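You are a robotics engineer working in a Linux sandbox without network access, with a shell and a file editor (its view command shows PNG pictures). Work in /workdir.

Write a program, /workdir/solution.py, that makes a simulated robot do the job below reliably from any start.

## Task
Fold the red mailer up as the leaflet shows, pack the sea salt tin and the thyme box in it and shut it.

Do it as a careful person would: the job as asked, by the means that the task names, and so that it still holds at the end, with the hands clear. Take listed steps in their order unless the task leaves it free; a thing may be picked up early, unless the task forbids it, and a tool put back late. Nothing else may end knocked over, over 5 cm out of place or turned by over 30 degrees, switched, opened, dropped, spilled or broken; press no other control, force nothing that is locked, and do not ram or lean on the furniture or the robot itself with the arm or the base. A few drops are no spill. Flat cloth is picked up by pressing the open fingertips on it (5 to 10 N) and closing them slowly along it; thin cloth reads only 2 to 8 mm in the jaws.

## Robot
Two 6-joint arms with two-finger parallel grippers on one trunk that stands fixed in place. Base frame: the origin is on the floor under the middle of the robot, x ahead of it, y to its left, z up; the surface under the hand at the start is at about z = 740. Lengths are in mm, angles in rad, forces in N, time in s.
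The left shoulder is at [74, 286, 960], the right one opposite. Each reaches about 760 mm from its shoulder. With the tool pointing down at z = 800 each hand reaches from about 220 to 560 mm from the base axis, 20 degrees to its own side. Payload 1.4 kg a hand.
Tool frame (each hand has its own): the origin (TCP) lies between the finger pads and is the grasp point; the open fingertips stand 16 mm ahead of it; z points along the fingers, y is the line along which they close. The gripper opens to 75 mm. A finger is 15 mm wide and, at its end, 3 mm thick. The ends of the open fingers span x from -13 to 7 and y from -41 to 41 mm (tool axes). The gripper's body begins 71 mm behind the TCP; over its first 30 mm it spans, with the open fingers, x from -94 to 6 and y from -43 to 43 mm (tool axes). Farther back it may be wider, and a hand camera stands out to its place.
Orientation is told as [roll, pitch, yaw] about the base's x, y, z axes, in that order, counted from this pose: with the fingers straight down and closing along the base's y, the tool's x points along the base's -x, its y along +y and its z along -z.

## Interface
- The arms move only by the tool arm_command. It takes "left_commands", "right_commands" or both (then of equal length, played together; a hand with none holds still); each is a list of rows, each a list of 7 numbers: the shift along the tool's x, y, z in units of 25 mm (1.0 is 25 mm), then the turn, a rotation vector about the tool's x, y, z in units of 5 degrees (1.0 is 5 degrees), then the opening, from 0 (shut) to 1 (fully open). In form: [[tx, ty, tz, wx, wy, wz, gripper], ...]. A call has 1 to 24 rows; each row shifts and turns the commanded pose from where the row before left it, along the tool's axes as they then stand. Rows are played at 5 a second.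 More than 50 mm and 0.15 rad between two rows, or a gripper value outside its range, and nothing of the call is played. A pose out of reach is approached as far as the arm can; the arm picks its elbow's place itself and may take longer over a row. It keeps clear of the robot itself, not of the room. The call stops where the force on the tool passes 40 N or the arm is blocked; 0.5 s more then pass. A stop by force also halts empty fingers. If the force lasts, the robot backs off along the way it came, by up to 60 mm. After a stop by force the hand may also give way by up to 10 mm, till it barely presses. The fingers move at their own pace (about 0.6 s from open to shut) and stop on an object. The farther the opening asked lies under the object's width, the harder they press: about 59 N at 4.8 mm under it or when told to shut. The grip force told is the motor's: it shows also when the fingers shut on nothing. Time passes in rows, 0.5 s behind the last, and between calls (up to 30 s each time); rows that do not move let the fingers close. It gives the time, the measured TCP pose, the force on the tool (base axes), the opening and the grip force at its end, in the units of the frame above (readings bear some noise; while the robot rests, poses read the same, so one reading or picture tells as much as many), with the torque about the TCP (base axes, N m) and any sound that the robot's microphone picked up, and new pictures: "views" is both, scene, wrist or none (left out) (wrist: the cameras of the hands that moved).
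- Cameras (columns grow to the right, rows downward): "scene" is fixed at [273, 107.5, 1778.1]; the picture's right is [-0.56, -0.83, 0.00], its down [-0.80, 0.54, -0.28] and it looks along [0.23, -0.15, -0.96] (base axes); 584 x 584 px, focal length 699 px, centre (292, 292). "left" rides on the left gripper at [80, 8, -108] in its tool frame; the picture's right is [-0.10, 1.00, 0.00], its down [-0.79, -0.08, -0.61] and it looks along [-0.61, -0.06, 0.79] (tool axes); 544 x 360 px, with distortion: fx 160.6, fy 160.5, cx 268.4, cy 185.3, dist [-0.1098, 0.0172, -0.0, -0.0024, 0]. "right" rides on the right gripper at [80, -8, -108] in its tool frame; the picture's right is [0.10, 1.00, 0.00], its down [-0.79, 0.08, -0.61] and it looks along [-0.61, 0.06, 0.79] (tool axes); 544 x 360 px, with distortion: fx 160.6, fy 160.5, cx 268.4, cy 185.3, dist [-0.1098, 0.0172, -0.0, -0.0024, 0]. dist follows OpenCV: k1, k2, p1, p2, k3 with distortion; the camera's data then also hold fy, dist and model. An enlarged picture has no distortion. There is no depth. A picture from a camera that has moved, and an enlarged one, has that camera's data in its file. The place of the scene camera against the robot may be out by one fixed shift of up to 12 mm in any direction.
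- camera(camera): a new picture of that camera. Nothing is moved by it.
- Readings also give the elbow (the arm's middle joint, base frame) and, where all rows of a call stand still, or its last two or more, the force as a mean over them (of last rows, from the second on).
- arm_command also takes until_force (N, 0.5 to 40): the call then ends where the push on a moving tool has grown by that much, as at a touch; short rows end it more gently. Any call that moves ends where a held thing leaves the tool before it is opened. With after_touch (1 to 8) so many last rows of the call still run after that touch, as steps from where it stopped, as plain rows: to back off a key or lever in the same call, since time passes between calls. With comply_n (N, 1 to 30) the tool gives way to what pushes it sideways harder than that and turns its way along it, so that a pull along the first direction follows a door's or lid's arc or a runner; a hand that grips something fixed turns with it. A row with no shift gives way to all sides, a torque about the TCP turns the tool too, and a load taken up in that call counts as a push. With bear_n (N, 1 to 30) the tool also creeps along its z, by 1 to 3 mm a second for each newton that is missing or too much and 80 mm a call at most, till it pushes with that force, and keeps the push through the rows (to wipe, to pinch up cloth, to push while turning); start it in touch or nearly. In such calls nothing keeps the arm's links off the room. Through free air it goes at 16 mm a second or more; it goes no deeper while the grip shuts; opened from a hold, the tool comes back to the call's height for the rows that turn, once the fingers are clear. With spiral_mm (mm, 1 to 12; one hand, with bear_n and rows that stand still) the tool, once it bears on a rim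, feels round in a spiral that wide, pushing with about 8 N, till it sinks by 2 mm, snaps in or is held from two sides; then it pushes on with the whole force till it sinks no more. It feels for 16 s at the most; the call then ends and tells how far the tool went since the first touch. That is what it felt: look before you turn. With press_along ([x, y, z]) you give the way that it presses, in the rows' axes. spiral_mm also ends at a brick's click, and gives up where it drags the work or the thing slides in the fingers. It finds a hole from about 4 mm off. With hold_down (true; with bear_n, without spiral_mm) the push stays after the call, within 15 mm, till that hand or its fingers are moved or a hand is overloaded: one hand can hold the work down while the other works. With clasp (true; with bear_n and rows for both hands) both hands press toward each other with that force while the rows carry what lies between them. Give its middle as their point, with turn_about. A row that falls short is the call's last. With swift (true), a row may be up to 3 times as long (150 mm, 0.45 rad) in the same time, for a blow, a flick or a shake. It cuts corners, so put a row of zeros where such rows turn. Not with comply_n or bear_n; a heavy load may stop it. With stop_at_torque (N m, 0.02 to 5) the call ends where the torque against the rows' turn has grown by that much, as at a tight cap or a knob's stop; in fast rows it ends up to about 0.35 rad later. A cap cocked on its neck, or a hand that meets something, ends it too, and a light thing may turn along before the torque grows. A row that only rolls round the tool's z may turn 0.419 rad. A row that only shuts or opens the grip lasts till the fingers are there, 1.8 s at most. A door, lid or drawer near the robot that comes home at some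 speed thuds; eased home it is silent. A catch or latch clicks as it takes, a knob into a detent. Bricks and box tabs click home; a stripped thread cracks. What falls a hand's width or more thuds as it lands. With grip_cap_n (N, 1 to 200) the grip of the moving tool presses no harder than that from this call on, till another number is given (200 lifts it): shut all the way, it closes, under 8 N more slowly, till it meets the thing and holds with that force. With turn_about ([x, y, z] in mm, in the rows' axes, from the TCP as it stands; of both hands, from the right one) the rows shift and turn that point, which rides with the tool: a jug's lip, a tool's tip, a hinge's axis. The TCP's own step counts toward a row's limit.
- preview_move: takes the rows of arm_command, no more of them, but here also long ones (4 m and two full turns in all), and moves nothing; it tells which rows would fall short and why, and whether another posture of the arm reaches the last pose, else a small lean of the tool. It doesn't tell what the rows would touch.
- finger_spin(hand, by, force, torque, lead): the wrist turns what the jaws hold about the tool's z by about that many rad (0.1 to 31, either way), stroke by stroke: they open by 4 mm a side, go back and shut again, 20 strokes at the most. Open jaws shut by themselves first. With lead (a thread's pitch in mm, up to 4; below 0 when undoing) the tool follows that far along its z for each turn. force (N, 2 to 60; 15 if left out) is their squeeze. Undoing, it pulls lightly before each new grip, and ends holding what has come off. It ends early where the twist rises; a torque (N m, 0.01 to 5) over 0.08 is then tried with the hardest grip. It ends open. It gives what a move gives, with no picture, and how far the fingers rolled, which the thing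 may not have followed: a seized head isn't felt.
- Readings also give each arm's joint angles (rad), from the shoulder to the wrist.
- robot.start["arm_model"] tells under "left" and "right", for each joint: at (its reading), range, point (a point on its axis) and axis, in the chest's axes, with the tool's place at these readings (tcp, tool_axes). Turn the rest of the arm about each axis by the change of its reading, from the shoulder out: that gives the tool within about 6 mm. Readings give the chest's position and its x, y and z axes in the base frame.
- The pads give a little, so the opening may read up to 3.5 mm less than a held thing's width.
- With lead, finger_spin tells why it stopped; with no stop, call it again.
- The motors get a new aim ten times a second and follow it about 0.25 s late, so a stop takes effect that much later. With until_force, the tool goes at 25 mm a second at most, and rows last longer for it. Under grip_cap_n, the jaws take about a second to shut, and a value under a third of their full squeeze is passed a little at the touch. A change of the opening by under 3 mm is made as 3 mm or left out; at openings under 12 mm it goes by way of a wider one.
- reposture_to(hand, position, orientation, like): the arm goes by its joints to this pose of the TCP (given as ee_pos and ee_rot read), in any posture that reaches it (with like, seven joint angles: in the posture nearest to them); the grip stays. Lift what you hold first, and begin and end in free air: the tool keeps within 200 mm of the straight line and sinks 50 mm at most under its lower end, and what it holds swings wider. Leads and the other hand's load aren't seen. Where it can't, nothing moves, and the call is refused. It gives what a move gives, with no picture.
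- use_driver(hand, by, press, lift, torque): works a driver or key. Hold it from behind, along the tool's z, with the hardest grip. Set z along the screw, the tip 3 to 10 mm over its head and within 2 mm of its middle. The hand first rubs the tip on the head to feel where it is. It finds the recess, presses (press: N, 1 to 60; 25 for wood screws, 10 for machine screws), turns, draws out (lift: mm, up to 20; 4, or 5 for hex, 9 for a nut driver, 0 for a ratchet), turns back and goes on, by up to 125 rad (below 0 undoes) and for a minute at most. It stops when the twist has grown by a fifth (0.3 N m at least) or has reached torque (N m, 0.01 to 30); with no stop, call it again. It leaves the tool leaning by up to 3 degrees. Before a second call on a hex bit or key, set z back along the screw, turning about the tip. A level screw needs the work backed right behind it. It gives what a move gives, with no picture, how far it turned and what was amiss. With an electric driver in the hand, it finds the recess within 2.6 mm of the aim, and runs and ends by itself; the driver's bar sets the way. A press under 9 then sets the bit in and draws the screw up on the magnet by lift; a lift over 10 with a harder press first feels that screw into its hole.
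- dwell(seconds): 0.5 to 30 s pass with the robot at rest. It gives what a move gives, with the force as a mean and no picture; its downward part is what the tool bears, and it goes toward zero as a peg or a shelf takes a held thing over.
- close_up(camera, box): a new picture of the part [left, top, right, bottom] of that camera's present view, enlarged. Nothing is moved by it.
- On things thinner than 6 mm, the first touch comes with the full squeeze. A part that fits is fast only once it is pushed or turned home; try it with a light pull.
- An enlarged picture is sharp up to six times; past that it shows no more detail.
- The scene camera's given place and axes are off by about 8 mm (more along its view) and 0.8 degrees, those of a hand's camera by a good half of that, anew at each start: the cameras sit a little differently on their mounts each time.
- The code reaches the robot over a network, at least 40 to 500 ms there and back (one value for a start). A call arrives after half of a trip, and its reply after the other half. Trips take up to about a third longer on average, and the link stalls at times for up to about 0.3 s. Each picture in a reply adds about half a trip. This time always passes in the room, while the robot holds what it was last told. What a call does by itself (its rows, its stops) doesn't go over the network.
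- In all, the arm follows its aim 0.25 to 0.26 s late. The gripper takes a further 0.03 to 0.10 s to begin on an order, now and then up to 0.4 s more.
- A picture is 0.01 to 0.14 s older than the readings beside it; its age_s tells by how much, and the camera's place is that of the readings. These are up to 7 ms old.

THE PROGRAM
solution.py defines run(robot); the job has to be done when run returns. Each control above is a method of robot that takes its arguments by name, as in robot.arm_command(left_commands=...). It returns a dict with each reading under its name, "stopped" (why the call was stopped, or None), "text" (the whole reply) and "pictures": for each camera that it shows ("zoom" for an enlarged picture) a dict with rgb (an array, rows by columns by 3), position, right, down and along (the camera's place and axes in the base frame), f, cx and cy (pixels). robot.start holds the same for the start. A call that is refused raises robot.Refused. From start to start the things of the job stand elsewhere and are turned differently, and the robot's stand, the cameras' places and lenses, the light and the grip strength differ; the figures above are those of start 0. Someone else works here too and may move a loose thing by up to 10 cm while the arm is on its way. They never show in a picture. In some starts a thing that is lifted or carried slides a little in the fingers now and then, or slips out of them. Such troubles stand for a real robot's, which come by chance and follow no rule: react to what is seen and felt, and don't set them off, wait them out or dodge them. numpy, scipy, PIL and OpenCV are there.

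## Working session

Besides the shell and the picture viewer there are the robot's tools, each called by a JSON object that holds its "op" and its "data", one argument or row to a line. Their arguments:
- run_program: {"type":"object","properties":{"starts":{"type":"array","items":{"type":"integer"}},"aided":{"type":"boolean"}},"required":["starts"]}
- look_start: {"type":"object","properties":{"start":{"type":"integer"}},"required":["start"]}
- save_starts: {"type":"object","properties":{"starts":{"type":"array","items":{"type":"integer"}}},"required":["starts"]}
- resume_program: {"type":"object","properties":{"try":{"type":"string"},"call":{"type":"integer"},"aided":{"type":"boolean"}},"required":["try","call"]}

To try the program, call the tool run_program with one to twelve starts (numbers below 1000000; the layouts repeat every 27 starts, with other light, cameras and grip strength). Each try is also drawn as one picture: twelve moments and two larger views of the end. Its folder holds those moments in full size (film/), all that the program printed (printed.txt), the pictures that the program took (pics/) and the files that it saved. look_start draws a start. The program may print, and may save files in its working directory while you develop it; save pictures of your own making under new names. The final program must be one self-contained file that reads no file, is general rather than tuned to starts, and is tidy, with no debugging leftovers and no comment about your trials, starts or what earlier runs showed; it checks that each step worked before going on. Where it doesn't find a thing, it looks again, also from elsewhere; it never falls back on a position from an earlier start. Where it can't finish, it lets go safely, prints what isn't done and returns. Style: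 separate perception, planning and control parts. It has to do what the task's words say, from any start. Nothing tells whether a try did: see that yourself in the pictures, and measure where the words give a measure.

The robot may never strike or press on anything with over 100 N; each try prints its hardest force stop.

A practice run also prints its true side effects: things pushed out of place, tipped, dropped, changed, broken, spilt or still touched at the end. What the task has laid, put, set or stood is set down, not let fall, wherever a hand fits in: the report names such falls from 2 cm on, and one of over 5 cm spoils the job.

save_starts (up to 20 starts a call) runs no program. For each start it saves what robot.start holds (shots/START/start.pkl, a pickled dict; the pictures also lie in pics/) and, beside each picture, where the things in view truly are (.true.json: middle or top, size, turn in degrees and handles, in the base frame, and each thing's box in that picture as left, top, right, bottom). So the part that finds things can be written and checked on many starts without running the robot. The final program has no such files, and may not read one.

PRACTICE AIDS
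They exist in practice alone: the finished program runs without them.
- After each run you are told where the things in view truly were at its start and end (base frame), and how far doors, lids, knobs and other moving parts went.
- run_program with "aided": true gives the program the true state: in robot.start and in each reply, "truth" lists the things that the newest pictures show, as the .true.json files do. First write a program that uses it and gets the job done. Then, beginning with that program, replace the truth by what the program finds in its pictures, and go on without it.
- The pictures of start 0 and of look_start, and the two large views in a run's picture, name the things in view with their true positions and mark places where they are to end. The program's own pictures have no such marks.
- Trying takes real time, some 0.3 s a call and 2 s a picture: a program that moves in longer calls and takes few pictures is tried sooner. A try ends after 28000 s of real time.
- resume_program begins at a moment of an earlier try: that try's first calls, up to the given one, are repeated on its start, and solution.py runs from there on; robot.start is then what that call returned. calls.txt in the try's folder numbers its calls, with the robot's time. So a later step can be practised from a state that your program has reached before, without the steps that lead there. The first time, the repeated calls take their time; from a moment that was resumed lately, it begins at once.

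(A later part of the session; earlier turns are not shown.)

{"op": "run_program", "data": {
  "starts": [543,544,546,547,548,550,551,555,558,562,563,566]
}}

```text
start 543: the program ran to its end; ended at 1122 s after 614 calls; force stops 0; side effects: none; picture: runs/093_start543/film.png
truly, at the start (base frame, mm): red mailer middle [395.0, 116.0, 741.0], turned -111.0 degrees; sea salt tin middle [611.0, 230.0, 749.0], turned -33.0 degrees; red mailer inside top [399.0, 115.0, 743.0], turned -111.0 degrees; thyme box middle [496.0, -258.0, 749.0], turned -18.0 degrees; red mailer left front ear middle [358.0, 246.0, 741.0], turned to -0.0 degrees (shut 90.0, open 0.0); red mailer left outer wall middle [438.0, 227.0, 741.0], turned to -0.0 degrees (shut 90.0, open 0.0); red mailer left wall top middle [450.0, 259.0, 741.0], turned to 0.0 degrees (shut 90.0, open 0.0); red mailer front wall middle [318.0, 146.0, 741.0], turned to 0.0 degrees (shut 90.0, open 0.0); red mailer left inner wall middle [462.0, 290.0, 741.0], turned to 0.0 degrees (shut 90.0, open 0.0); red mailer left back ear middle [510.0, 188.0, 741.0], turned to 0.0 degrees (shut 90.0, open 0.0); grooved side middle [339.0, -505.0, 764.0], turned 90.0 degrees; red mailer back wall middle [473.0, 86.0, 741.0], turned to -0.0 degrees (shut 90.0, open 0.0); grooved side middle [410.0, -505.0, 764.0], turned -90.0 degrees; red mailer right front ear middle [281.0, 45.0, 741.0], turned to -0.0 degrees (shut 90.0, open 0.0); red mailer right outer wall middle [353.0, 5.0, 741.0], turned to -0.0 degrees (shut 90.0, open 0.0); red mailer left lid wing middle [585.0, 150.0, 741.0], turned to 0.0 degrees (shut 90.0, open 0.0)
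truly, at the end (base frame, mm): red mailer middle [419.0, 2.0, 741.0], turned -90.0 degrees; sea salt tin middle [428.0, 35.0, 752.0], turned 0.0 degrees; red mailer inside top [423.0, 2.0, 743.0], turned -90.0 degrees; thyme box middle [424.0, -34.0, 752.0], turned 1.0 degrees; red mailer right wall top middle [418.0, -83.0, 802.0], turned to 93.6 degrees (shut 90.0, open 0.0); red mailer left wall top middle [420.0, 87.0, 802.0], turned to 93.7 degrees (shut 90.0, open 0.0); red mailer right outer wall middle [418.0, -87.0, 772.0], turned to 89.6 degrees (shut 90.0, open 0.0); red mailer left outer wall middle [420.0, 90.0, 772.0], turned to 89.6 degrees (shut 90.0, open 0.0); red mailer right back ear middle [447.0, -84.0, 770.0], turned to 89.5 degrees (shut 90.0, open 0.0); red mailer left back ear middle [448.0, 87.0, 770.0], turned to 89.5 degrees (shut 90.0, open 0.0); red mailer right inner wall middle [418.0, -80.0, 772.0], turned to 85.7 degrees (shut 90.0, open 0.0); red mailer right lid wing middle [420.0, -74.0, 778.0], turned to 93.2 degrees (shut 90.0, open 0.0); red mailer left inner wall middle [420.0, 83.0, 772.0], turned to 85.6 degrees (shut 90.0, open 0.0); red mailer left lid wing middle [421.0, 77.0, 778.0], turned to 94.0 degrees (shut 90.0, open 0.0); red mailer right front ear middle [389.0, -83.0, 771.0], turned to 89.5 degrees (shut 90.0, open 0.0); red mailer left front ear middle [390.0, 87.0, 771.0], turned to 89.5 degrees (shut 90.0, open 0.0)
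truly, parts that move: red mailer left front ear turns from 90 (shut) to 0 (open) degrees: -0 at the start, -25 to 154.1 on the way, 89.5 at the end; red mailer left outer wall turns from 90 (shut) to 0 (open) degrees: -0 at the start, -0.1 to 90.2 on the way, 89.6 at the end; red mailer left wall top turns from 90 (shut) to 0 (open) degrees: 0 at the start, -0.3 to 98.2 on the way, 93.7 at the end; red mailer front wall turns from 90 (shut) to 0 (open) degrees: 0 at the start, 0 to 147.1 on the way, 89.3 at the end; red mailer left inner wall turns from 90 (shut) to 0 (open) degrees: 0 at the start, 0 to 111.1 on the way, 85.6 at the end; red mailer left back ear turns from 90 (shut) to 0 (open) degrees: 0 at the start, -40 to 157.8 on the way, 89.5 at the end; red mailer back wall turns from 90 (shut) to 0 (open) degrees: -0 at the start, -0 to 149.7 on the way, 91.3 at the end; red mailer right front ear turns from 90 (shut) to 0 (open) degrees: -0 at the start, -25 to 158 on the way, 89.5 at the end
The mailer is folded, packed and shut.

start 544: the program ran to its end; ended at 1183 s after 613 calls; force stops 0; side effects: none; picture: runs/093_start544/film.png
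truly, at the start (base frame, mm): red mailer middle [416.0, 174.0, 741.0], turned -148.0 degrees; sea salt tin middle [316.0, 347.0, 749.0], turned 97.0 degrees; red mailer inside top [419.0, 170.0, 743.0], turned -148.0 degrees; thyme box middle [511.0, -260.0, 749.0], turned -115.0 degrees; grooved side middle [410.0, -455.0, 764.0], turned -90.0 degrees; grooved side middle [340.0, -455.0, 764.0], turned 90.0 degrees; red mailer front wall middle [372.0, 244.0, 741.0], turned to 0.0 degrees (shut 90.0, open 0.0); red mailer right front ear middle [282.0, 185.0, 741.0], turned to -0.0 degrees (shut 90.0, open 0.0); carved tile middle [500.0, -440.0, 748.0], turned -96.0 degrees; red mailer right outer wall middle [316.0, 110.0, 741.0], turned to -0.0 degrees (shut 90.0, open 0.0); carved tile middle [500.0, -520.0, 748.0], turned -86.0 degrees; red mailer right wall top middle [287.0, 92.0, 741.0], turned to 0.0 degrees (shut 90.0, open 0.0); red mailer left front ear middle [464.0, 300.0, 741.0], turned to -0.0 degrees (shut 90.0, open 0.0); red mailer right inner wall middle [259.0, 74.0, 741.0], turned to 0.0 degrees (shut 90.0, open 0.0); red mailer back wall middle [461.0, 104.0, 741.0], turned to -0.0 degrees (shut 90.0, open 0.0); red mailer right back ear middle [369.0, 47.0, 741.0], turned to 0.0 degrees (shut 90.0, open 0.0)
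truly, at the end (base frame, mm): red mailer middle [423.0, 4.0, 741.0], turned -91.0 degrees; sea salt tin middle [430.0, 41.0, 752.0], turned 0.0 degrees; red mailer inside top [427.0, 4.0, 743.0], turned -91.0 degrees; thyme box middle [428.0, -27.0, 752.0], turned 179.0 degrees; red mailer right wall top middle [422.0, -81.0, 802.0], turned to 93.7 degrees (shut 90.0, open 0.0); red mailer left wall top middle [424.0, 89.0, 802.0], turned to 93.7 degrees (shut 90.0, open 0.0); red mailer right outer wall middle [422.0, -84.0, 772.0], turned to 89.6 degrees (shut 90.0, open 0.0); red mailer right back ear middle [451.0, -81.0, 770.0], turned to 89.5 degrees (shut 90.0, open 0.0); red mailer left outer wall middle [424.0, 93.0, 772.0], turned to 89.6 degrees (shut 90.0, open 0.0); red mailer left back ear middle [453.0, 89.0, 770.0], turned to 89.5 degrees (shut 90.0, open 0.0); red mailer right inner wall middle [422.0, -77.0, 772.0], turned to 85.6 degrees (shut 90.0, open 0.0); red mailer left inner wall middle [424.0, 86.0, 772.0], turned to 85.6 degrees (shut 90.0, open 0.0); red mailer right lid wing middle [423.0, -71.0, 778.0], turned to 94.8 degrees (shut 90.0, open 0.0); red mailer left lid wing middle [425.0, 80.0, 778.0], turned to 94.3 degrees (shut 90.0, open 0.0); red mailer right front ear middle [392.0, -80.0, 771.0], turned to 89.5 degrees (shut 90.0, open 0.0); red mailer left front ear middle [394.0, 90.0, 771.0], turned to 89.5 degrees (shut 90.0, open 0.0)
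truly, parts that move: red mailer front wall turns from 90 (shut) to 0 (open) degrees: 0 at the start, 0 to 146.8 on the way, 89.3 at the end; red mailer right front ear turns from 90 (shut) to 0 (open) degrees: -0 at the start, -24.2 to 155.7 on the way, 89.5 at the end; red mailer right outer wall turns from 90 (shut) to 0 (open) degrees: -0 at the start, -0.2 to 90.5 on the way, 89.6 at the end; red mailer right wall top turns from 90 (shut) to 0 (open) degrees: 0 at the start, -0.2 to 98.2 on the way, 93.7 at the end; red mailer left front ear turns from 90 (shut) to 0 (open) degrees: -0 at the start, -24.2 to 153.6 on the way, 89.5 at the end; red mailer right inner wall turns from 90 (shut) to 0 (open) degrees: 0 at the start, 0 to 111.1 on the way, 85.6 at the end; red mailer back wall turns from 90 (shut) to 0 (open) degrees: -0 at the start, -0 to 148.3 on the way, 91.1 at the end; red mailer right back ear turns from 90 (shut) to 0 (open) degrees: 0 at the start, -33.7 to 158 on the way, 89.5 at the end
The mailer is folded, packed and shut.

start 546: the program ran to its end; ended at 1049 s after 604 calls; force stops 1, the hardest at 40 N; side effects: none; picture: runs/093_start546/film.png
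truly, at the start (base frame, mm): red mailer middle [354.0, 18.0, 741.0], turned -96.0 degrees; sea salt tin middle [536.0, 215.0, 749.0], turned 65.0 degrees; red mailer inside top [358.0, 18.0, 743.0], turned -96.0 degrees; thyme box middle [386.0, -290.0, 749.0], turned -130.0 degrees; red mailer right front ear middle [262.0, -81.0, 741.0], turned to -0.0 degrees (shut 90.0, open 0.0); red mailer right outer wall middle [342.0, -100.0, 741.0], turned to -0.0 degrees (shut 90.0, open 0.0); red mailer right wall top middle [339.0, -134.0, 741.0], turned to 0.0 degrees (shut 90.0, open 0.0); red mailer right inner wall middle [335.0, -167.0, 741.0], turned to 0.0 degrees (shut 90.0, open 0.0); red mailer front wall middle [271.0, 26.0, 741.0], turned to -0.0 degrees (shut 90.0, open 0.0); red mailer right back ear middle [424.0, -98.0, 741.0], turned to 0.0 degrees (shut 90.0, open 0.0); bamboo tray middle [450.0, 530.0, 750.0], turned -90.0 degrees; red mailer back wall middle [436.0, 10.0, 741.0], turned to -0.0 degrees (shut 90.0, open 0.0); red mailer left front ear middle [283.0, 133.0, 741.0], turned to -0.0 degrees (shut 90.0, open 0.0); red mailer right lid wing middle [508.0, -97.0, 741.0], turned to 0.0 degrees (shut 90.0, open 0.0); red mailer left outer wall middle [366.0, 136.0, 741.0], turned to -0.0 degrees (shut 90.0, open 0.0); red mailer left inner wall middle [372.0, 203.0, 741.0], turned to 0.0 degrees (shut 90.0, open 0.0)
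truly, at the end (base frame, mm): red mailer middle [419.0, 2.0, 741.0], turned -89.0 degrees; sea salt tin middle [424.0, 39.0, 752.0], turned 0.0 degrees; red mailer inside top [423.0, 2.0, 743.0], turned -89.0 degrees; thyme box middle [424.0, -33.0, 752.0], turned -180.0 degrees; red mailer left wall top middle [418.0, 87.0, 802.0], turned to 93.7 degrees (shut 90.0, open 0.0); red mailer right wall top middle [420.0, -84.0, 802.0], turned to 93.6 degrees (shut 90.0, open 0.0); red mailer left outer wall middle [418.0, 90.0, 772.0], turned to 89.6 degrees (shut 90.0, open 0.0); red mailer left back ear middle [447.0, 87.0, 770.0], turned to 89.5 degrees (shut 90.0, open 0.0); red mailer right outer wall middle [420.0, -87.0, 772.0], turned to 89.6 degrees (shut 90.0, open 0.0); red mailer right back ear middle [449.0, -83.0, 770.0], turned to 89.5 degrees (shut 90.0, open 0.0); red mailer left inner wall middle [418.0, 83.0, 772.0], turned to 85.6 degrees (shut 90.0, open 0.0); red mailer right inner wall middle [420.0, -80.0, 772.0], turned to 85.7 degrees (shut 90.0, open 0.0); red mailer left lid wing middle [419.0, 75.0, 778.0], turned to 98.1 degrees (shut 90.0, open 0.0); red mailer right lid wing middle [421.0, -73.0, 778.0], turned to 97.2 degrees (shut 90.0, open 0.0); red mailer right front ear middle [390.0, -84.0, 771.0], turned to 89.5 degrees (shut 90.0, open 0.0); red mailer left front ear middle [388.0, 86.0, 771.0], turned to 89.5 degrees (shut 90.0, open 0.0)
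truly, parts that move: red mailer right front ear turns from 90 (shut) to 0 (open) degrees: -0 at the start, -25.6 to 152.6 on the way, 89.5 at the end; red mailer right outer wall turns from 90 (shut) to 0 (open) degrees: -0 at the start, -0 to 90.4 on the way, 89.6 at the end; red mailer right wall top turns from 90 (shut) to 0 (open) degrees: 0 at the start, -0.1 to 98.1 on the way, 93.6 at the end; red mailer right inner wall turns from 90 (shut) to 0 (open) degrees: 0 at the start, 0 to 105.5 on the way, 85.7 at the end; red mailer front wall turns from 90 (shut) to 0 (open) degrees: -0 at the start, -0 to 147.3 on the way, 89.3 at the end; red mailer right back ear turns from 90 (shut) to 0 (open) degrees: 0 at the start, -24 to 157.3 on the way, 89.5 at the end; red mailer back wall turns from 90 (shut) to 0 (open) degrees: -0 at the start, -0.1 to 145 on the way, 91.2 at the end; red mailer left front ear turns from 90 (shut) to 0 (open) degrees: -0 at the start, -25.6 to 155.7 on the way, 89.5 at the end
The mailer is folded, packed and shut.

start 547: the program ran to its end; ended at 1033 s after 610 calls; force stops 0; side effects: none; picture: runs/093_start547/film.png
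truly, at the start (base frame, mm): red mailer middle [482.0, -90.0, 741.0], turned -92.0 degrees; sea salt tin middle [514.0, 221.0, 749.0], turned 95.0 degrees; red mailer inside top [486.0, -90.0, 743.0], turned -92.0 degrees; thyme box middle [637.0, -289.0, 749.0], turned -11.0 degrees; grooved side middle [389.0, -605.0, 764.0], turned 90.0 degrees; grooved side middle [460.0, -605.0, 764.0], turned -90.0 degrees; bamboo tray middle [500.0, 480.0, 750.0], turned -90.0 degrees; red mailer right inner wall middle [476.0, -276.0, 741.0], turned to 0.0 degrees (shut 90.0, open 0.0); carved tile middle [549.0, -590.0, 748.0], turned -96.0 degrees; red mailer right front ear middle [397.0, -195.0, 741.0], turned to -0.0 degrees (shut 90.0, open 0.0); red mailer right wall top middle [477.0, -242.0, 741.0], turned to 0.0 degrees (shut 90.0, open 0.0); carved tile middle [549.0, -670.0, 748.0], turned -86.0 degrees; red mailer right outer wall middle [478.0, -209.0, 741.0], turned to -0.0 degrees (shut 90.0, open 0.0)
truly, at the end (base frame, mm): red mailer middle [424.0, 4.0, 741.0], turned -90.0 degrees; sea salt tin middle [429.0, 42.0, 752.0], turned 179.0 degrees; red mailer inside top [428.0, 4.0, 743.0], turned -90.0 degrees; thyme box middle [429.0, -30.0, 752.0], turned -1.0 degrees; red mailer left wall top middle [424.0, 89.0, 802.0], turned to 93.7 degrees (shut 90.0, open 0.0); red mailer right wall top middle [424.0, -81.0, 802.0], turned to 93.6 degrees (shut 90.0, open 0.0); red mailer left outer wall middle [424.0, 93.0, 772.0], turned to 89.6 degrees (shut 90.0, open 0.0); red mailer left back ear middle [453.0, 89.0, 770.0], turned to 89.5 degrees (shut 90.0, open 0.0); red mailer right outer wall middle [424.0, -84.0, 772.0], turned to 89.6 degrees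 (shut 90.0, open 0.0); red mailer right back ear middle [453.0, -81.0, 770.0], turned to 89.5 degrees (shut 90.0, open 0.0); red mailer left inner wall middle [424.0, 86.0, 772.0], turned to 85.6 degrees (shut 90.0, open 0.0); red mailer left lid wing middle [426.0, 80.0, 778.0], turned to 94.1 degrees (shut 90.0, open 0.0); red mailer right inner wall middle [424.0, -77.0, 772.0], turned to 85.7 degrees (shut 90.0, open 0.0); red mailer right lid wing middle [425.0, -72.0, 778.0], turned to 91.6 degrees (shut 90.0, open 0.0); red mailer left front ear middle [395.0, 89.0, 771.0], turned to 89.5 degrees (shut 90.0, open 0.0); red mailer right front ear middle [394.0, -81.0, 771.0], turned to 89.5 degrees (shut 90.0, open 0.0)
truly, parts that move: red mailer right inner wall turns from 90 (shut) to 0 (open) degrees: 0 at the start, 0 to 110.4 on the way, 85.7 at the end; red mailer right front ear turns from 90 (shut) to 0 (open) degrees: -0 at the start, -25.1 to 151.9 on the way, 89.5 at the end; red mailer right wall top turns from 90 (shut) to 0 (open) degrees: 0 at the start, 0 to 98 on the way, 93.6 at the end; red mailer right outer wall turns from 90 (shut) to 0 (open) degrees: -0 at the start, -0.2 to 90.2 on the way, 89.6 at the end; red mailer right back ear turns from 90 (shut) to 0 (open) degrees: 0 at the start, -25.6 to 153.2 on the way, 89.5 at the end; red mailer front wall turns from 90 (shut) to 0 (open) degrees: 0 at the start, 0 to 147.1 on the way, 89.3 at the end; red mailer left front ear turns from 90 (shut) to 0 (open) degrees: -0 at the start, -25.1 to 150.1 on the way, 89.5 at the end; red mailer left outer wall turns from 90 (shut) to 0 (open) degrees: -0 at the start, -0.1 to 90.4 on the way, 89.6 at the end
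The mailer is folded, packed and shut.

start 548: the program ran to its end; ended at 1077 s after 617 calls; force stops 0; side effects: none; picture: runs/093_start548/film.png
truly, at the start (base frame, mm): red mailer middle [346.0, -27.0, 741.0], turned -136.0 degrees; sea salt tin middle [377.0, 183.0, 749.0], turned 9.0 degrees; red mailer inside top [349.0, -30.0, 743.0], turned -136.0 degrees; thyme box middle [410.0, -434.0, 749.0], turned 120.0 degrees; bamboo tray middle [400.0, 480.0, 750.0], turned -90.0 degrees; red mailer right lid wing middle [388.0, -215.0, 741.0], turned to 0.0 degrees (shut 90.0, open 0.0); red mailer right back ear middle [325.0, -161.0, 741.0], turned to 0.0 degrees (shut 90.0, open 0.0); red mailer lid middle [460.0, -146.0, 741.0], turned to -0.0 degrees (shut 90.0, open 0.0); red mailer tuck flap middle [513.0, -202.0, 741.0], turned to -0.0 degrees (shut 90.0, open 0.0); red mailer right wall top middle [236.0, -133.0, 741.0], turned to 0.0 degrees (shut 90.0, open 0.0); red mailer right inner wall middle [212.0, -156.0, 741.0], turned to 0.0 degrees (shut 90.0, open 0.0); red mailer back wall middle [404.0, -87.0, 741.0], turned to -0.0 degrees (shut 90.0, open 0.0); red mailer right outer wall middle [260.0, -109.0, 741.0], turned to -0.0 degrees (shut 90.0, open 0.0); red mailer left lid wing middle [532.0, -77.0, 741.0], turned to 0.0 degrees (shut 90.0, open 0.0); red mailer right front ear middle [212.0, -43.0, 741.0], turned to -0.0 degrees (shut 90.0, open 0.0); red mailer left back ear middle [481.0, -11.0, 741.0], turned to 0.0 degrees (shut 90.0, open 0.0)
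truly, at the end (base frame, mm): red mailer middle [415.0, 8.0, 741.0], turned -91.0 degrees; sea salt tin middle [423.0, 45.0, 752.0], turned -2.0 degrees; thyme box middle [419.0, -24.0, 752.0], turned 180.0 degrees; red mailer right wall top middle [414.0, -77.0, 802.0], turned to 93.6 degrees (shut 90.0, open 0.0); red mailer left wall top middle [416.0, 93.0, 802.0], turned to 92.9 degrees (shut 90.0, open 0.0); red mailer right outer wall middle [414.0, -80.0, 772.0], turned to 89.6 degrees (shut 90.0, open 0.0); red mailer left outer wall middle [416.0, 97.0, 772.0], turned to 89.6 degrees (shut 90.0, open 0.0); red mailer right inner wall middle [414.0, -73.0, 772.0], turned to 85.8 degrees (shut 90.0, open 0.0); red mailer left inner wall middle [416.0, 90.0, 772.0], turned to 86.4 degrees (shut 90.0, open 0.0); red mailer right lid wing middle [415.0, -67.0, 778.0], turned to 94.9 degrees (shut 90.0, open 0.0); red mailer left lid wing middle [417.0, 84.0, 778.0], turned to 92.1 degrees (shut 90.0, open 0.0); red mailer left front ear middle [387.0, 94.0, 771.0], turned to 89.4 degrees (shut 90.0, open 0.0); red mailer lid middle [415.0, 8.0, 800.0], turned to 91.5 degrees (shut 90.0, open 0.0); red mailer back wall middle [467.0, 7.0, 772.0], turned to 91.1 degrees (shut 90.0, open 0.0); bamboo tray middle [400.0, 480.0, 750.0], turned -90.0 degrees; red mailer tuck flap middle [365.0, 9.0, 771.0], turned to 88.1 degrees (shut 90.0, open 0.0)
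truly, parts that move: red mailer right lid wing turns from 90 (shut) to 0 (open) degrees: 0 at the start, 0 to 168.8 on the way, 94.9 at the end; red mailer right back ear turns from 90 (shut) to 0 (open) degrees: 0 at the start, -21.9 to 156.8 on the way, 89.5 at the end; red mailer lid turns from 90 (shut) to 0 (open) degrees: -0 at the start, -38.4 to 91.5 on the way, 91.5 at the end; red mailer tuck flap turns from 90 (shut) to 0 (open) degrees: -0 at the start, -0.1 to 128.3 on the way, 88.1 at the end; red mailer right wall top turns from 90 (shut) to 0 (open) degrees: 0 at the start, 0 to 97.3 on the way, 93.6 at the end; red mailer right inner wall turns from 90 (shut) to 0 (open) degrees: 0 at the start, 0 to 110.6 on the way, 85.8 at the end; red mailer back wall turns from 90 (shut) to 0 (open) degrees: -0 at the start, -0 to 144.2 on the way, 91.1 at the end; red mailer right outer wall turns from 90 (shut) to 0 (open) degrees: -0 at the start, -0.5 to 90.4 on the way, 89.6 at the end
The mailer is folded, packed and shut.

start 550: the program ran to its end; ended at 1094 s after 608 calls; force stops 0; side effects: none; picture: runs/093_start550/film.png
truly, at the start (base frame, mm): red mailer middle [364.0, 23.0, 741.0], turned -74.0 degrees; sea salt tin middle [519.0, 289.0, 749.0], turned -152.0 degrees; red mailer inside top [368.0, 25.0, 743.0], turned -74.0 degrees; thyme box middle [482.0, -246.0, 749.0], turned -106.0 degrees; grooved side middle [339.0, -505.0, 764.0], turned 90.0 degrees; grooved side middle [410.0, -505.0, 764.0], turned -90.0 degrees; carved tile middle [499.0, -490.0, 748.0], turned -96.0 degrees; carved tile middle [499.0, -570.0, 748.0], turned -86.0 degrees; carved tile middle [579.0, -530.0, 748.0], turned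 -88.0 degrees; marble mold base middle [470.0, -760.0, 758.0], turned -90.0 degrees; bamboo tray middle [450.0, 580.0, 750.0], turned -90.0 degrees; red mailer left inner wall middle [313.0, 202.0, 741.0], turned to 0.0 degrees (shut 90.0, open 0.0); red mailer left wall top middle [322.0, 170.0, 741.0], turned to 0.0 degrees (shut 90.0, open 0.0); red mailer right inner wall middle [416.0, -155.0, 741.0], turned to 0.0 degrees (shut 90.0, open 0.0); red mailer left outer wall middle [331.0, 138.0, 741.0], turned to -0.0 degrees (shut 90.0, open 0.0); red mailer right wall top middle [406.0, -123.0, 741.0], turned to 0.0 degrees (shut 90.0, open 0.0)
truly, at the end (base frame, mm): red mailer middle [414.0, 16.0, 741.0], turned -89.0 degrees; sea salt tin middle [420.0, 52.0, 752.0], turned -180.0 degrees; red mailer inside top [418.0, 16.0, 743.0], turned -89.0 degrees; thyme box middle [419.0, -13.0, 752.0], turned -178.0 degrees; red mailer left wall top middle [413.0, 101.0, 802.0], turned to 93.0 degrees (shut 90.0, open 0.0); red mailer right wall top middle [415.0, -69.0, 802.0], turned to 93.5 degrees (shut 90.0, open 0.0); red mailer left outer wall middle [413.0, 104.0, 772.0], turned to 89.6 degrees (shut 90.0, open 0.0); red mailer right outer wall middle [415.0, -73.0, 772.0], turned to 89.6 degrees (shut 90.0, open 0.0); red mailer left back ear middle [442.0, 101.0, 770.0], turned to 89.5 degrees (shut 90.0, open 0.0); red mailer right back ear middle [444.0, -69.0, 770.0], turned to 89.5 degrees (shut 90.0, open 0.0); red mailer left inner wall middle [413.0, 97.0, 772.0], turned to 86.4 degrees (shut 90.0, open 0.0); red mailer left lid wing middle [415.0, 92.0, 778.0], turned to 91.3 degrees (shut 90.0, open 0.0); red mailer right inner wall middle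 [415.0, -66.0, 772.0], turned to 85.8 degrees (shut 90.0, open 0.0); red mailer right lid wing middle [416.0, -60.0, 778.0], turned to 93.7 degrees (shut 90.0, open 0.0); red mailer left front ear middle [383.0, 101.0, 771.0], turned to 89.5 degrees (shut 90.0, open 0.0); red mailer right front ear middle [385.0, -70.0, 771.0], turned to 89.5 degrees (shut 90.0, open 0.0)
truly, parts that move: red mailer left inner wall turns from 90 (shut) to 0 (open) degrees: 0 at the start, 0 to 111.7 on the way, 86.4 at the end; red mailer left wall top turns from 90 (shut) to 0 (open) degrees: 0 at the start, -0.3 to 98.1 on the way, 93 at the end; red mailer right inner wall turns from 90 (shut) to 0 (open) degrees: 0 at the start, 0 to 111.2 on the way, 85.8 at the end; red mailer left outer wall turns from 90 (shut) to 0 (open) degrees: -0 at the start, -0.1 to 90.4 on the way, 89.6 at the end; red mailer right wall top turns from 90 (shut) to 0 (open) degrees: 0 at the start, -0.2 to 97.9 on the way, 93.5 at the end; red mailer left back ear turns from 90 (shut) to 0 (open) degrees: 0 at the start, -24.5 to 158.7 on the way, 89.5 at the end; red mailer back wall turns from 90 (shut) to 0 (open) degrees: -0 at the start, -0 to 145.2 on the way, 91.3 at the end; red mailer right back ear turns from 90 (shut) to 0 (open) degrees: 0 at the start, -24.5 to 157.9 on the way, 89.5 at the end
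The mailer is folded, packed and shut.

start 551: the program ran to its end; ended at 1150 s after 588 calls; force stops 0; side effects: none; picture: runs/093_start551/film.png
truly, at the start (base frame, mm): red mailer middle [390.0, -9.0, 741.0], turned -103.0 degrees; sea salt tin middle [539.0, 203.0, 749.0], turned 22.0 degrees; red mailer inside top [394.0, -10.0, 743.0], turned -103.0 degrees; thyme box middle [446.0, -418.0, 749.0], turned 39.0 degrees; grooved side middle [339.0, -605.0, 764.0], turned 90.0 degrees; grooved side middle [410.0, -605.0, 764.0], turned -90.0 degrees; bamboo tray middle [450.0, 480.0, 750.0], turned -90.0 degrees; carved tile middle [499.0, -590.0, 748.0], turned -96.0 degrees; carved tile middle [499.0, -670.0, 748.0], turned -86.0 degrees; carved tile middle [579.0, -630.0, 748.0], turned -88.0 degrees; red mailer left inner wall middle [433.0, 172.0, 741.0], turned to 0.0 degrees (shut 90.0, open 0.0); marble mold base middle [470.0, -860.0, 758.0], turned -90.0 degrees; red mailer left wall top middle [425.0, 140.0, 741.0], turned to 0.0 degrees (shut 90.0, open 0.0); red mailer right inner wall middle [347.0, -190.0, 741.0], turned to 0.0 degrees (shut 90.0, open 0.0); red mailer left front ear middle [335.0, 115.0, 741.0], turned to -0.0 degrees (shut 90.0, open 0.0); red mailer left outer wall middle [417.0, 107.0, 741.0], turned to -0.0 degrees (shut 90.0, open 0.0)
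truly, at the end (base frame, mm): red mailer middle [423.0, 7.0, 741.0], turned -91.0 degrees; sea salt tin middle [429.0, 42.0, 752.0], turned -1.0 degrees; red mailer inside top [427.0, 7.0, 743.0], turned -91.0 degrees; thyme box middle [428.0, -23.0, 752.0], turned -1.0 degrees; red mailer right wall top middle [421.0, -78.0, 802.0], turned to 93.6 degrees (shut 90.0, open 0.0); red mailer left wall top middle [425.0, 92.0, 802.0], turned to 93.8 degrees (shut 90.0, open 0.0); red mailer right outer wall middle [421.0, -82.0, 772.0], turned to 89.6 degrees (shut 90.0, open 0.0); red mailer right back ear middle [450.0, -79.0, 770.0], turned to 89.5 degrees (shut 90.0, open 0.0); red mailer left outer wall middle [425.0, 95.0, 772.0], turned to 89.6 degrees (shut 90.0, open 0.0); red mailer left back ear middle [454.0, 91.0, 770.0], turned to 89.5 degrees (shut 90.0, open 0.0); red mailer right inner wall middle [421.0, -75.0, 772.0], turned to 85.8 degrees (shut 90.0, open 0.0); red mailer left inner wall middle [425.0, 88.0, 772.0], turned to 85.5 degrees (shut 90.0, open 0.0); red mailer right lid wing middle [423.0, -68.0, 778.0], turned to 95.1 degrees (shut 90.0, open 0.0); red mailer left lid wing middle [426.0, 82.0, 778.0], turned to 93.0 degrees (shut 90.0, open 0.0); red mailer left front ear middle [395.0, 92.0, 771.0], turned to 89.5 degrees (shut 90.0, open 0.0); red mailer right front ear middle [392.0, -78.0, 771.0], turned to 89.5 degrees (shut 90.0, open 0.0)
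truly, parts that move: red mailer left inner wall turns from 90 (shut) to 0 (open) degrees: 0 at the start, 0 to 111.2 on the way, 85.5 at the end; red mailer left wall top turns from 90 (shut) to 0 (open) degrees: 0 at the start, 0 to 98.3 on the way, 93.8 at the end; red mailer right inner wall turns from 90 (shut) to 0 (open) degrees: 0 at the start, 0 to 111.2 on the way, 85.8 at the end; red mailer left front ear turns from 90 (shut) to 0 (open) degrees: -0 at the start, -24.3 to 150 on the way, 89.5 at the end; red mailer left outer wall turns from 90 (shut) to 0 (open) degrees: -0 at the start, -0.1 to 90.4 on the way, 89.6 at the end; red mailer right wall top turns from 90 (shut) to 0 (open) degrees: 0 at the start, 0 to 98.2 on the way, 93.6 at the end; red mailer right outer wall turns from 90 (shut) to 0 (open) degrees: -0 at the start, -0.3 to 90.4 on the way, 89.6 at the end; red mailer right back ear turns from 90 (shut) to 0 (open) degrees: 0 at the start, -27.9 to 157.5 on the way, 89.5 at the end
The mailer is folded, packed and shut.

start 555: the program ran to its end; ended at 1120 s after 684 calls; force stops 1, the hardest at 40 N; side effects: none; picture: runs/093_start555/film.png
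truly, at the start (base frame, mm): red mailer middle [457.0, -70.0, 741.0], turned 69.0 degrees; sea salt tin middle [557.0, 287.0, 749.0], turned 161.0 degrees; red mailer inside top [453.0, -68.0, 743.0], turned 69.0 degrees; thyme box middle [548.0, -290.0, 749.0], turned 152.0 degrees; grooved side middle [389.0, -555.0, 764.0], turned 90.0 degrees; grooved side middle [460.0, -555.0, 764.0], turned -90.0 degrees; carved tile middle [549.0, -540.0, 748.0], turned -96.0 degrees; carved tile middle [549.0, -620.0, 748.0], turned -86.0 degrees; bamboo tray middle [500.0, 530.0, 750.0], turned -90.0 degrees; red mailer left inner wall middle [390.0, -243.0, 741.0], turned to 0.0 degrees (shut 90.0, open 0.0); carved tile middle [629.0, -580.0, 748.0], turned -88.0 degrees; marble mold base middle [520.0, -810.0, 758.0], turned -90.0 degrees; red mailer left wall top middle [402.0, -212.0, 741.0], turned to 0.0 degrees (shut 90.0, open 0.0); red mailer right lid wing middle [339.0, 82.0, 741.0], turned to 0.0 degrees (shut 90.0, open 0.0); red mailer left outer wall middle [414.0, -181.0, 741.0], turned to -0.0 degrees (shut 90.0, open 0.0)
truly, at the end (base frame, mm): red mailer middle [412.0, -6.0, 741.0], turned -93.0 degrees; sea salt tin middle [420.0, 26.0, 752.0], turned 177.0 degrees; red mailer inside top [416.0, -6.0, 743.0], turned -93.0 degrees; thyme box middle [412.0, -42.0, 752.0], turned -178.0 degrees; red mailer right wall top middle [407.0, -91.0, 802.0], turned to 93.6 degrees (shut 90.0, open 0.0); red mailer left wall top middle [416.0, 79.0, 802.0], turned to 93.8 degrees (shut 90.0, open 0.0); red mailer right outer wall middle [407.0, -94.0, 772.0], turned to 89.6 degrees (shut 90.0, open 0.0); red mailer right back ear middle [436.0, -92.0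, 770.0], turned to 89.5 degrees (shut 90.0, open 0.0); red mailer left outer wall middle [416.0, 83.0, 772.0], turned to 89.6 degrees (shut 90.0, open 0.0); red mailer right inner wall middle [408.0, -87.0, 772.0], turned to 85.7 degrees (shut 90.0, open 0.0); red mailer left back ear middle [444.0, 78.0, 770.0], turned to 89.5 degrees (shut 90.0, open 0.0); red mailer right lid wing middle [409.0, -79.0, 778.0], turned to 100.0 degrees (shut 90.0, open 0.0); red mailer right front ear middle [378.0, -89.0, 771.0], turned to 89.5 degrees (shut 90.0, open 0.0); red mailer left inner wall middle [415.0, 76.0, 772.0], turned to 85.6 degrees (shut 90.0, open 0.0); red mailer left lid wing middle [416.0, 70.0, 778.0], turned to 92.9 degrees (shut 90.0, open 0.0); red mailer left front ear middle [386.0, 81.0, 771.0], turned to 89.5 degrees (shut 90.0, open 0.0)
truly, parts that move: red mailer left inner wall turns from 90 (shut) to 0 (open) degrees: 0 at the start, 0 to 111 on the way, 85.6 at the end; red mailer left wall top turns from 90 (shut) to 0 (open) degrees: 0 at the start, -0.2 to 98.2 on the way, 93.8 at the end; red mailer right lid wing turns from 90 (shut) to 0 (open) degrees: 0 at the start, 0 to 169.7 on the way, 100 at the end; red mailer left outer wall turns from 90 (shut) to 0 (open) degrees: -0 at the start, -0 to 90.1 on the way, 89.6 at the end; red mailer left front ear turns from 90 (shut) to 0 (open) degrees: -0 at the start, -24.8 to 151.3 on the way, 89.5 at the end; red mailer left back ear turns from 90 (shut) to 0 (open) degrees: 0 at the start, -27.5 to 158.3 on the way, 89.5 at the end; red mailer left lid wing turns from 90 (shut) to 0 (open) degrees: 0 at the start, -16.8 to 172 on the way, 92.9 at the end; red mailer right back ear turns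 from 90 (shut) to 0 (open) degrees: 0 at the start, -27.5 to 154.9 on the way, 89.5 at the end
The mailer is folded, packed and shut.

start 558: the program ran to its end; ended at 1099 s after 657 calls; force stops 0; side effects: none; picture: runs/093_start558/film.png
truly, at the start (base frame, mm): red mailer middle [487.0, -63.0, 741.0], turned 30.0 degrees; sea salt tin middle [613.0, 326.0, 749.0], turned -63.0 degrees; red mailer inside top [485.0, -60.0, 743.0], turned 30.0 degrees; thyme box middle [685.0, -188.0, 749.0], turned 160.0 degrees; red mailer left inner wall middle [326.0, -156.0, 741.0], turned to 0.0 degrees (shut 90.0, open 0.0); red mailer left wall top middle [355.0, -139.0, 741.0], turned to -0.0 degrees (shut 90.0, open 0.0); red mailer left outer wall middle [384.0, -123.0, 741.0], turned to -0.0 degrees (shut 90.0, open 0.0); red mailer left front ear middle [434.0, -188.0, 741.0], turned to -0.0 degrees (shut 90.0, open 0.0); red mailer left back ear middle [353.0, -46.0, 741.0], turned to 0.0 degrees (shut 90.0, open 0.0); red mailer front wall middle [528.0, -135.0, 741.0], turned to 0.0 degrees (shut 90.0, open 0.0); bamboo tray middle [500.0, 580.0, 750.0], turned -90.0 degrees; red mailer left lid wing middle [319.0, 30.0, 741.0], turned to 0.0 degrees (shut 90.0, open 0.0); red mailer back wall middle [446.0, 9.0, 741.0], turned to -0.0 degrees (shut 90.0, open 0.0); red mailer lid middle [405.0, 79.0, 741.0], turned to -0.0 degrees (shut 90.0, open 0.0); red mailer right front ear middle [621.0, -81.0, 741.0], turned to -0.0 degrees (shut 90.0, open 0.0); grooved side middle [389.0, -505.0, 764.0], turned 90.0 degrees
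truly, at the end (base frame, mm): red mailer middle [426.0, -2.0, 741.0], turned -91.0 degrees; red mailer left wall top middle [428.0, 83.0, 802.0], turned to 93.7 degrees (shut 90.0, open 0.0); red mailer right wall top middle [424.0, -87.0, 802.0], turned to 93.6 degrees (shut 90.0, open 0.0); red mailer left outer wall middle [428.0, 86.0, 772.0], turned to 89.6 degrees (shut 90.0, open 0.0); red mailer right outer wall middle [424.0, -91.0, 772.0], turned to 89.6 degrees (shut 90.0, open 0.0); red mailer left inner wall middle [428.0, 79.0, 772.0], turned to 85.6 degrees (shut 90.0, open 0.0); red mailer left lid wing middle [429.0, 73.0, 778.0], turned to 94.4 degrees (shut 90.0, open 0.0); red mailer right inner wall middle [424.0, -83.0, 772.0], turned to 85.7 degrees (shut 90.0, open 0.0); red mailer left front ear middle [398.0, 84.0, 771.0], turned to 89.5 degrees (shut 90.0, open 0.0); red mailer right lid wing middle [426.0, -77.0, 778.0], turned to 94.1 degrees (shut 90.0, open 0.0); red mailer lid middle [426.0, -2.0, 800.0], turned to 91.5 degrees (shut 90.0, open 0.0); red mailer back wall middle [478.0, -3.0, 772.0], turned to 91.1 degrees (shut 90.0, open 0.0); red mailer tuck flap middle [376.0, -1.0, 771.0], turned to 88.1 degrees (shut 90.0, open 0.0); red mailer front wall middle [373.0, -1.0, 772.0], turned to 89.3 degrees (shut 90.0, open 0.0); grooved side middle [460.0, -505.0, 764.0], turned -90.0 degrees; grooved side middle [389.0, -505.0, 764.0], turned 90.0 degrees
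truly, parts that move: red mailer left inner wall turns from 90 (shut) to 0 (open) degrees: 0 at the start, 0 to 111.5 on the way, 85.6 at the end; red mailer left wall top turns from 90 (shut) to 0 (open) degrees: -0 at the start, -0.2 to 98.2 on the way, 93.7 at the end; red mailer left outer wall turns from 90 (shut) to 0 (open) degrees: -0 at the start, -0.1 to 90.4 on the way, 89.6 at the end; red mailer left front ear turns from 90 (shut) to 0 (open) degrees: -0 at the start, -24.3 to 152.9 on the way, 89.5 at the end; red mailer left back ear turns from 90 (shut) to 0 (open) degrees: 0 at the start, -24.8 to 156 on the way, 89.8 at the end; red mailer front wall turns from 90 (shut) to 0 (open) degrees: 0 at the start, 0 to 146.9 on the way, 89.3 at the end; red mailer left lid wing turns from 90 (shut) to 0 (open) degrees: 0 at the start, -15.7 to 169.3 on the way, 94.4 at the end; red mailer back wall turns from 90 (shut) to 0 (open) degrees: -0 at the start, -0 to 145.3 on the way, 91.1 at the end
The mailer is folded, packed and shut.

start 562: the program ran to its end; ended at 1109 s after 639 calls; force stops 0; side effects: none; picture: runs/093_start562/film.png
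truly, at the start (base frame, mm): red mailer middle [417.0, 55.0, 741.0], turned -150.0 degrees; sea salt tin middle [337.0, 337.0, 749.0], turned 159.0 degrees; red mailer inside top [419.0, 51.0, 743.0], turned -150.0 degrees; thyme box middle [307.0, -192.0, 749.0], turned -171.0 degrees; grooved side middle [289.0, -455.0, 764.0], turned 90.0 degrees; grooved side middle [360.0, -455.0, 764.0], turned -90.0 degrees; red mailer front wall middle [376.0, 127.0, 741.0], turned to 0.0 degrees (shut 90.0, open 0.0); red mailer left front ear middle [471.0, 179.0, 741.0], turned to -0.0 degrees (shut 90.0, open 0.0); carved tile middle [449.0, -440.0, 748.0], turned -96.0 degrees; red mailer right front ear middle [283.0, 72.0, 741.0], turned to -0.0 degrees (shut 90.0, open 0.0); carved tile middle [449.0, -520.0, 748.0], turned -86.0 degrees; red mailer left outer wall middle [521.0, 114.0, 741.0], turned to -0.0 degrees (shut 90.0, open 0.0); red mailer left wall top middle [550.0, 131.0, 741.0], turned to 0.0 degrees (shut 90.0, open 0.0); red mailer left inner wall middle [579.0, 147.0, 741.0], turned to 0.0 degrees (shut 90.0, open 0.0); red mailer right outer wall middle [314.0, -4.0, 741.0], turned to -0.0 degrees (shut 90.0, open 0.0); carved tile middle [529.0, -480.0, 748.0], turned -88.0 degrees
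truly, at the end (base frame, mm): red mailer middle [418.0, 7.0, 741.0], turned -89.0 degrees; sea salt tin middle [426.0, 40.0, 752.0], turned -180.0 degrees; red mailer inside top [422.0, 7.0, 743.0], turned -89.0 degrees; thyme box middle [423.0, -29.0, 752.0], turned -178.0 degrees; red mailer right wall top middle [419.0, -78.0, 802.0], turned to 93.6 degrees (shut 90.0, open 0.0); red mailer left wall top middle [417.0, 92.0, 802.0], turned to 93.7 degrees (shut 90.0, open 0.0); red mailer right outer wall middle [419.0, -81.0, 772.0], turned to 89.6 degrees (shut 90.0, open 0.0); red mailer right back ear middle [448.0, -78.0, 770.0], turned to 89.5 degrees (shut 90.0, open 0.0); red mailer left outer wall middle [417.0, 96.0, 772.0], turned to 89.6 degrees (shut 90.0, open 0.0); red mailer right inner wall middle [419.0, -74.0, 772.0], turned to 85.7 degrees (shut 90.0, open 0.0); red mailer left back ear middle [446.0, 93.0, 770.0], turned to 89.5 degrees (shut 90.0, open 0.0); red mailer right lid wing middle [420.0, -68.0, 778.0], turned to 95.3 degrees (shut 90.0, open 0.0); red mailer right front ear middle [389.0, -78.0, 771.0], turned to 89.5 degrees (shut 90.0, open 0.0); red mailer left inner wall middle [417.0, 89.0, 772.0], turned to 85.6 degrees (shut 90.0, open 0.0); red mailer left lid wing middle [419.0, 82.0, 778.0], turned to 95.4 degrees (shut 90.0, open 0.0); red mailer left front ear middle [387.0, 92.0, 771.0], turned to 89.5 degrees (shut 90.0, open 0.0)
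truly, parts that move: red mailer front wall turns from 90 (shut) to 0 (open) degrees: 0 at the start, 0 to 147 on the way, 89.3 at the end; red mailer left front ear turns from 90 (shut) to 0 (open) degrees: -0 at the start, -24.9 to 152.5 on the way, 89.5 at the end; red mailer right front ear turns from 90 (shut) to 0 (open) degrees: -0 at the start, -24.9 to 158.9 on the way, 89.5 at the end; red mailer left outer wall turns from 90 (shut) to 0 (open) degrees: -0 at the start, -0 to 90.4 on the way, 89.6 at the end; red mailer left wall top turns from 90 (shut) to 0 (open) degrees: 0 at the start, -0.1 to 98.2 on the way, 93.7 at the end; red mailer left inner wall turns from 90 (shut) to 0 (open) degrees: 0 at the start, 0 to 109.8 on the way, 85.6 at the end; red mailer right outer wall turns from 90 (shut) to 0 (open) degrees: -0 at the start, -0.2 to 90.5 on the way, 89.6 at the end; red mailer right lid wing turns from 90 (shut) to 0 (open) degrees: 0 at the start, 0 to 164.4 on the way, 95.3 at the end
The mailer is folded, packed and shut.

start 563: the program ran to its end; ended at 1039 s after 619 calls; force stops 0; side effects: none; picture: runs/093_start563/film.png
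truly, at the start (base frame, mm): red mailer middle [368.0, -76.0, 741.0], turned -98.0 degrees; sea salt tin middle [533.0, 154.0, 749.0], turned -153.0 degrees; red mailer inside top [372.0, -77.0, 743.0], turned -98.0 degrees; thyme box middle [419.0, -373.0, 749.0], turned 79.0 degrees; red mailer right inner wall middle [342.0, -260.0, 741.0], turned to 0.0 degrees (shut 90.0, open 0.0); red mailer right wall top middle [347.0, -227.0, 741.0], turned to 0.0 degrees (shut 90.0, open 0.0); red mailer right outer wall middle [352.0, -194.0, 741.0], turned to -0.0 degrees (shut 90.0, open 0.0); bamboo tray middle [450.0, 480.0, 750.0], turned -90.0 degrees; red mailer right front ear middle [273.0, -172.0, 741.0], turned to -0.0 degrees (shut 90.0, open 0.0); red mailer right back ear middle [434.0, -194.0, 741.0], turned to 0.0 degrees (shut 90.0, open 0.0); red mailer right lid wing middle [518.0, -197.0, 741.0], turned to 0.0 degrees (shut 90.0, open 0.0); red mailer front wall middle [287.0, -65.0, 741.0], turned to 0.0 degrees (shut 90.0, open 0.0); red mailer back wall middle [451.0, -88.0, 741.0], turned to -0.0 degrees (shut 90.0, open 0.0); red mailer lid middle [531.0, -99.0, 741.0], turned to -0.0 degrees (shut 90.0, open 0.0); red mailer left front ear middle [303.0, 42.0, 741.0], turned to -0.0 degrees (shut 90.0, open 0.0); red mailer left outer wall middle [385.0, 42.0, 741.0], turned to -0.0 degrees (shut 90.0, open 0.0)
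truly, at the end (base frame, mm): red mailer middle [424.0, 1.0, 741.0], turned -90.0 degrees; sea salt tin middle [432.0, 42.0, 752.0], turned 180.0 degrees; red mailer inside top [428.0, 1.0, 743.0], turned -90.0 degrees; thyme box middle [429.0, -36.0, 752.0], turned 179.0 degrees; red mailer right wall top middle [424.0, -84.0, 802.0], turned to 93.5 degrees (shut 90.0, open 0.0); red mailer left wall top middle [425.0, 86.0, 802.0], turned to 93.6 degrees (shut 90.0, open 0.0); red mailer right outer wall middle [424.0, -87.0, 772.0], turned to 89.6 degrees (shut 90.0, open 0.0); red mailer right back ear middle [453.0, -84.0, 770.0], turned to 89.5 degrees (shut 90.0, open 0.0); red mailer right inner wall middle [424.0, -80.0, 772.0], turned to 85.8 degrees (shut 90.0, open 0.0); red mailer right lid wing middle [425.0, -75.0, 778.0], turned to 92.5 degrees (shut 90.0, open 0.0); red mailer left outer wall middle [425.0, 90.0, 772.0], turned to 89.6 degrees (shut 90.0, open 0.0); red mailer right front ear middle [394.0, -84.0, 771.0], turned to 89.5 degrees (shut 90.0, open 0.0); red mailer left back ear middle [454.0, 86.0, 770.0], turned to 89.5 degrees (shut 90.0, open 0.0); red mailer left inner wall middle [425.0, 83.0, 772.0], turned to 85.7 degrees (shut 90.0, open 0.0); red mailer left lid wing middle [426.0, 76.0, 778.0], turned to 95.9 degrees (shut 90.0, open 0.0); red mailer left front ear middle [395.0, 87.0, 771.0], turned to 89.5 degrees (shut 90.0, open 0.0)
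truly, parts that move: red mailer right inner wall turns from 90 (shut) to 0 (open) degrees: 0 at the start, 0 to 110.8 on the way, 85.8 at the end; red mailer right wall top turns from 90 (shut) to 0 (open) degrees: 0 at the start, -0.4 to 98.2 on the way, 93.5 at the end; red mailer right outer wall turns from 90 (shut) to 0 (open) degrees: -0 at the start, -0.1 to 90.4 on the way, 89.6 at the end; red mailer right front ear turns from 90 (shut) to 0 (open) degrees: -0 at the start, -25.4 to 157.8 on the way, 89.5 at the end; red mailer right back ear turns from 90 (shut) to 0 (open) degrees: 0 at the start, -27.9 to 155.4 on the way, 89.5 at the end; red mailer right lid wing turns from 90 (shut) to 0 (open) degrees: 0 at the start, 0 to 170.1 on the way, 92.5 at the end; red mailer front wall turns from 90 (shut) to 0 (open) degrees: 0 at the start, 0 to 147.3 on the way, 89.3 at the end; red mailer back wall turns from 90 (shut) to 0 (open) degrees: -0 at the start, -0 to 146.9 on the way, 91.3 at the end
The mailer is folded, packed and shut.

start 566: the program ran to its end; ended at 1134 s after 644 calls; force stops 0; side effects: none; picture: runs/093_start566/film.png
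truly, at the start (base frame, mm): red mailer middle [344.0, -23.0, 741.0], turned -56.0 degrees; sea salt tin middle [445.0, 256.0, 749.0], turned -143.0 degrees; red mailer inside top [348.0, -21.0, 743.0], turned -56.0 degrees; thyme box middle [366.0, -441.0, 749.0], turned -29.0 degrees; red mailer left outer wall middle [278.0, 75.0, 741.0], turned to -0.0 degrees (shut 90.0, open 0.0); red mailer left wall top middle [259.0, 103.0, 741.0], turned to 0.0 degrees (shut 90.0, open 0.0); red mailer left front ear middle [216.0, 21.0, 741.0], turned to -0.0 degrees (shut 90.0, open 0.0); red mailer left inner wall middle [241.0, 131.0, 741.0], turned to 0.0 degrees (shut 90.0, open 0.0); red mailer right front ear middle [337.0, -159.0, 741.0], turned to -0.0 degrees (shut 90.0, open 0.0); red mailer front wall middle [276.0, -70.0, 741.0], turned to 0.0 degrees (shut 90.0, open 0.0); red mailer left back ear middle [352.0, 112.0, 741.0], turned to 0.0 degrees (shut 90.0, open 0.0); red mailer right outer wall middle [411.0, -122.0, 741.0], turned to -0.0 degrees (shut 90.0, open 0.0); red mailer right wall top middle [429.0, -150.0, 741.0], turned to 0.0 degrees (shut 90.0, open 0.0); red mailer back wall middle [413.0, 23.0, 741.0], turned to -0.0 degrees (shut 90.0, open 0.0); red mailer right inner wall middle [448.0, -178.0, 741.0], turned to 0.0 degrees (shut 90.0, open 0.0); red mailer left lid wing middle [426.0, 151.0, 741.0], turned to 0.0 degrees (shut 90.0, open 0.0)
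truly, at the end (base frame, mm): red mailer middle [414.0, 3.0, 741.0], turned -91.0 degrees; sea salt tin middle [422.0, 36.0, 752.0], turned 179.0 degrees; red mailer inside top [418.0, 3.0, 743.0], turned -91.0 degrees; thyme box middle [417.0, -34.0, 752.0], turned 1.0 degrees; red mailer right wall top middle [413.0, -82.0, 802.0], turned to 93.6 degrees (shut 90.0, open 0.0); red mailer left wall top middle [415.0, 88.0, 802.0], turned to 93.0 degrees (shut 90.0, open 0.0); red mailer right outer wall middle [413.0, -86.0, 772.0], turned to 89.6 degrees (shut 90.0, open 0.0); red mailer right back ear middle [442.0, -83.0, 770.0], turned to 89.5 degrees (shut 90.0, open 0.0); red mailer left outer wall middle [415.0, 91.0, 772.0], turned to 89.6 degrees (shut 90.0, open 0.0); red mailer left back ear middle [444.0, 88.0, 770.0], turned to 89.5 degrees (shut 90.0, open 0.0); red mailer right inner wall middle [413.0, -79.0, 772.0], turned to 85.7 degrees (shut 90.0, open 0.0); red mailer right lid wing middle [414.0, -72.0, 778.0], turned to 96.1 degrees (shut 90.0, open 0.0); red mailer left inner wall middle [415.0, 84.0, 772.0], turned to 86.4 degrees (shut 90.0, open 0.0); red mailer left lid wing middle [416.0, 78.0, 778.0], turned to 95.4 degrees (shut 90.0, open 0.0); red mailer right front ear middle [383.0, -82.0, 771.0], turned to 89.5 degrees (shut 90.0, open 0.0); red mailer left front ear middle [385.0, 88.0, 771.0], turned to 89.5 degrees (shut 90.0, open 0.0)
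truly, parts that move: red mailer left outer wall turns from 90 (shut) to 0 (open) degrees: -0 at the start, -0.1 to 90.4 on the way, 89.6 at the end; red mailer left wall top turns from 90 (shut) to 0 (open) degrees: 0 at the start, -0.3 to 98.2 on the way, 93 at the end; red mailer left front ear turns from 90 (shut) to 0 (open) degrees: -0 at the start, -23.5 to 149.4 on the way, 89.5 at the end; red mailer left inner wall turns from 90 (shut) to 0 (open) degrees: 0 at the start, 0 to 111.4 on the way, 86.4 at the end; red mailer right front ear turns from 90 (shut) to 0 (open) degrees: -0 at the start, -23.5 to 156.9 on the way, 89.5 at the end; red mailer front wall turns from 90 (shut) to 0 (open) degrees: 0 at the start, 0 to 146.6 on the way, 89.3 at the end; red mailer left back ear turns from 90 (shut) to 0 (open) degrees: 0 at the start, -26.7 to 158.9 on the way, 89.5 at the end; red mailer right outer wall turns from 90 (shut) to 0 (open) degrees: -0 at the start, -0.3 to 90.5 on the way, 89.6 at the end
The mailer is folded, packed and shut.
```

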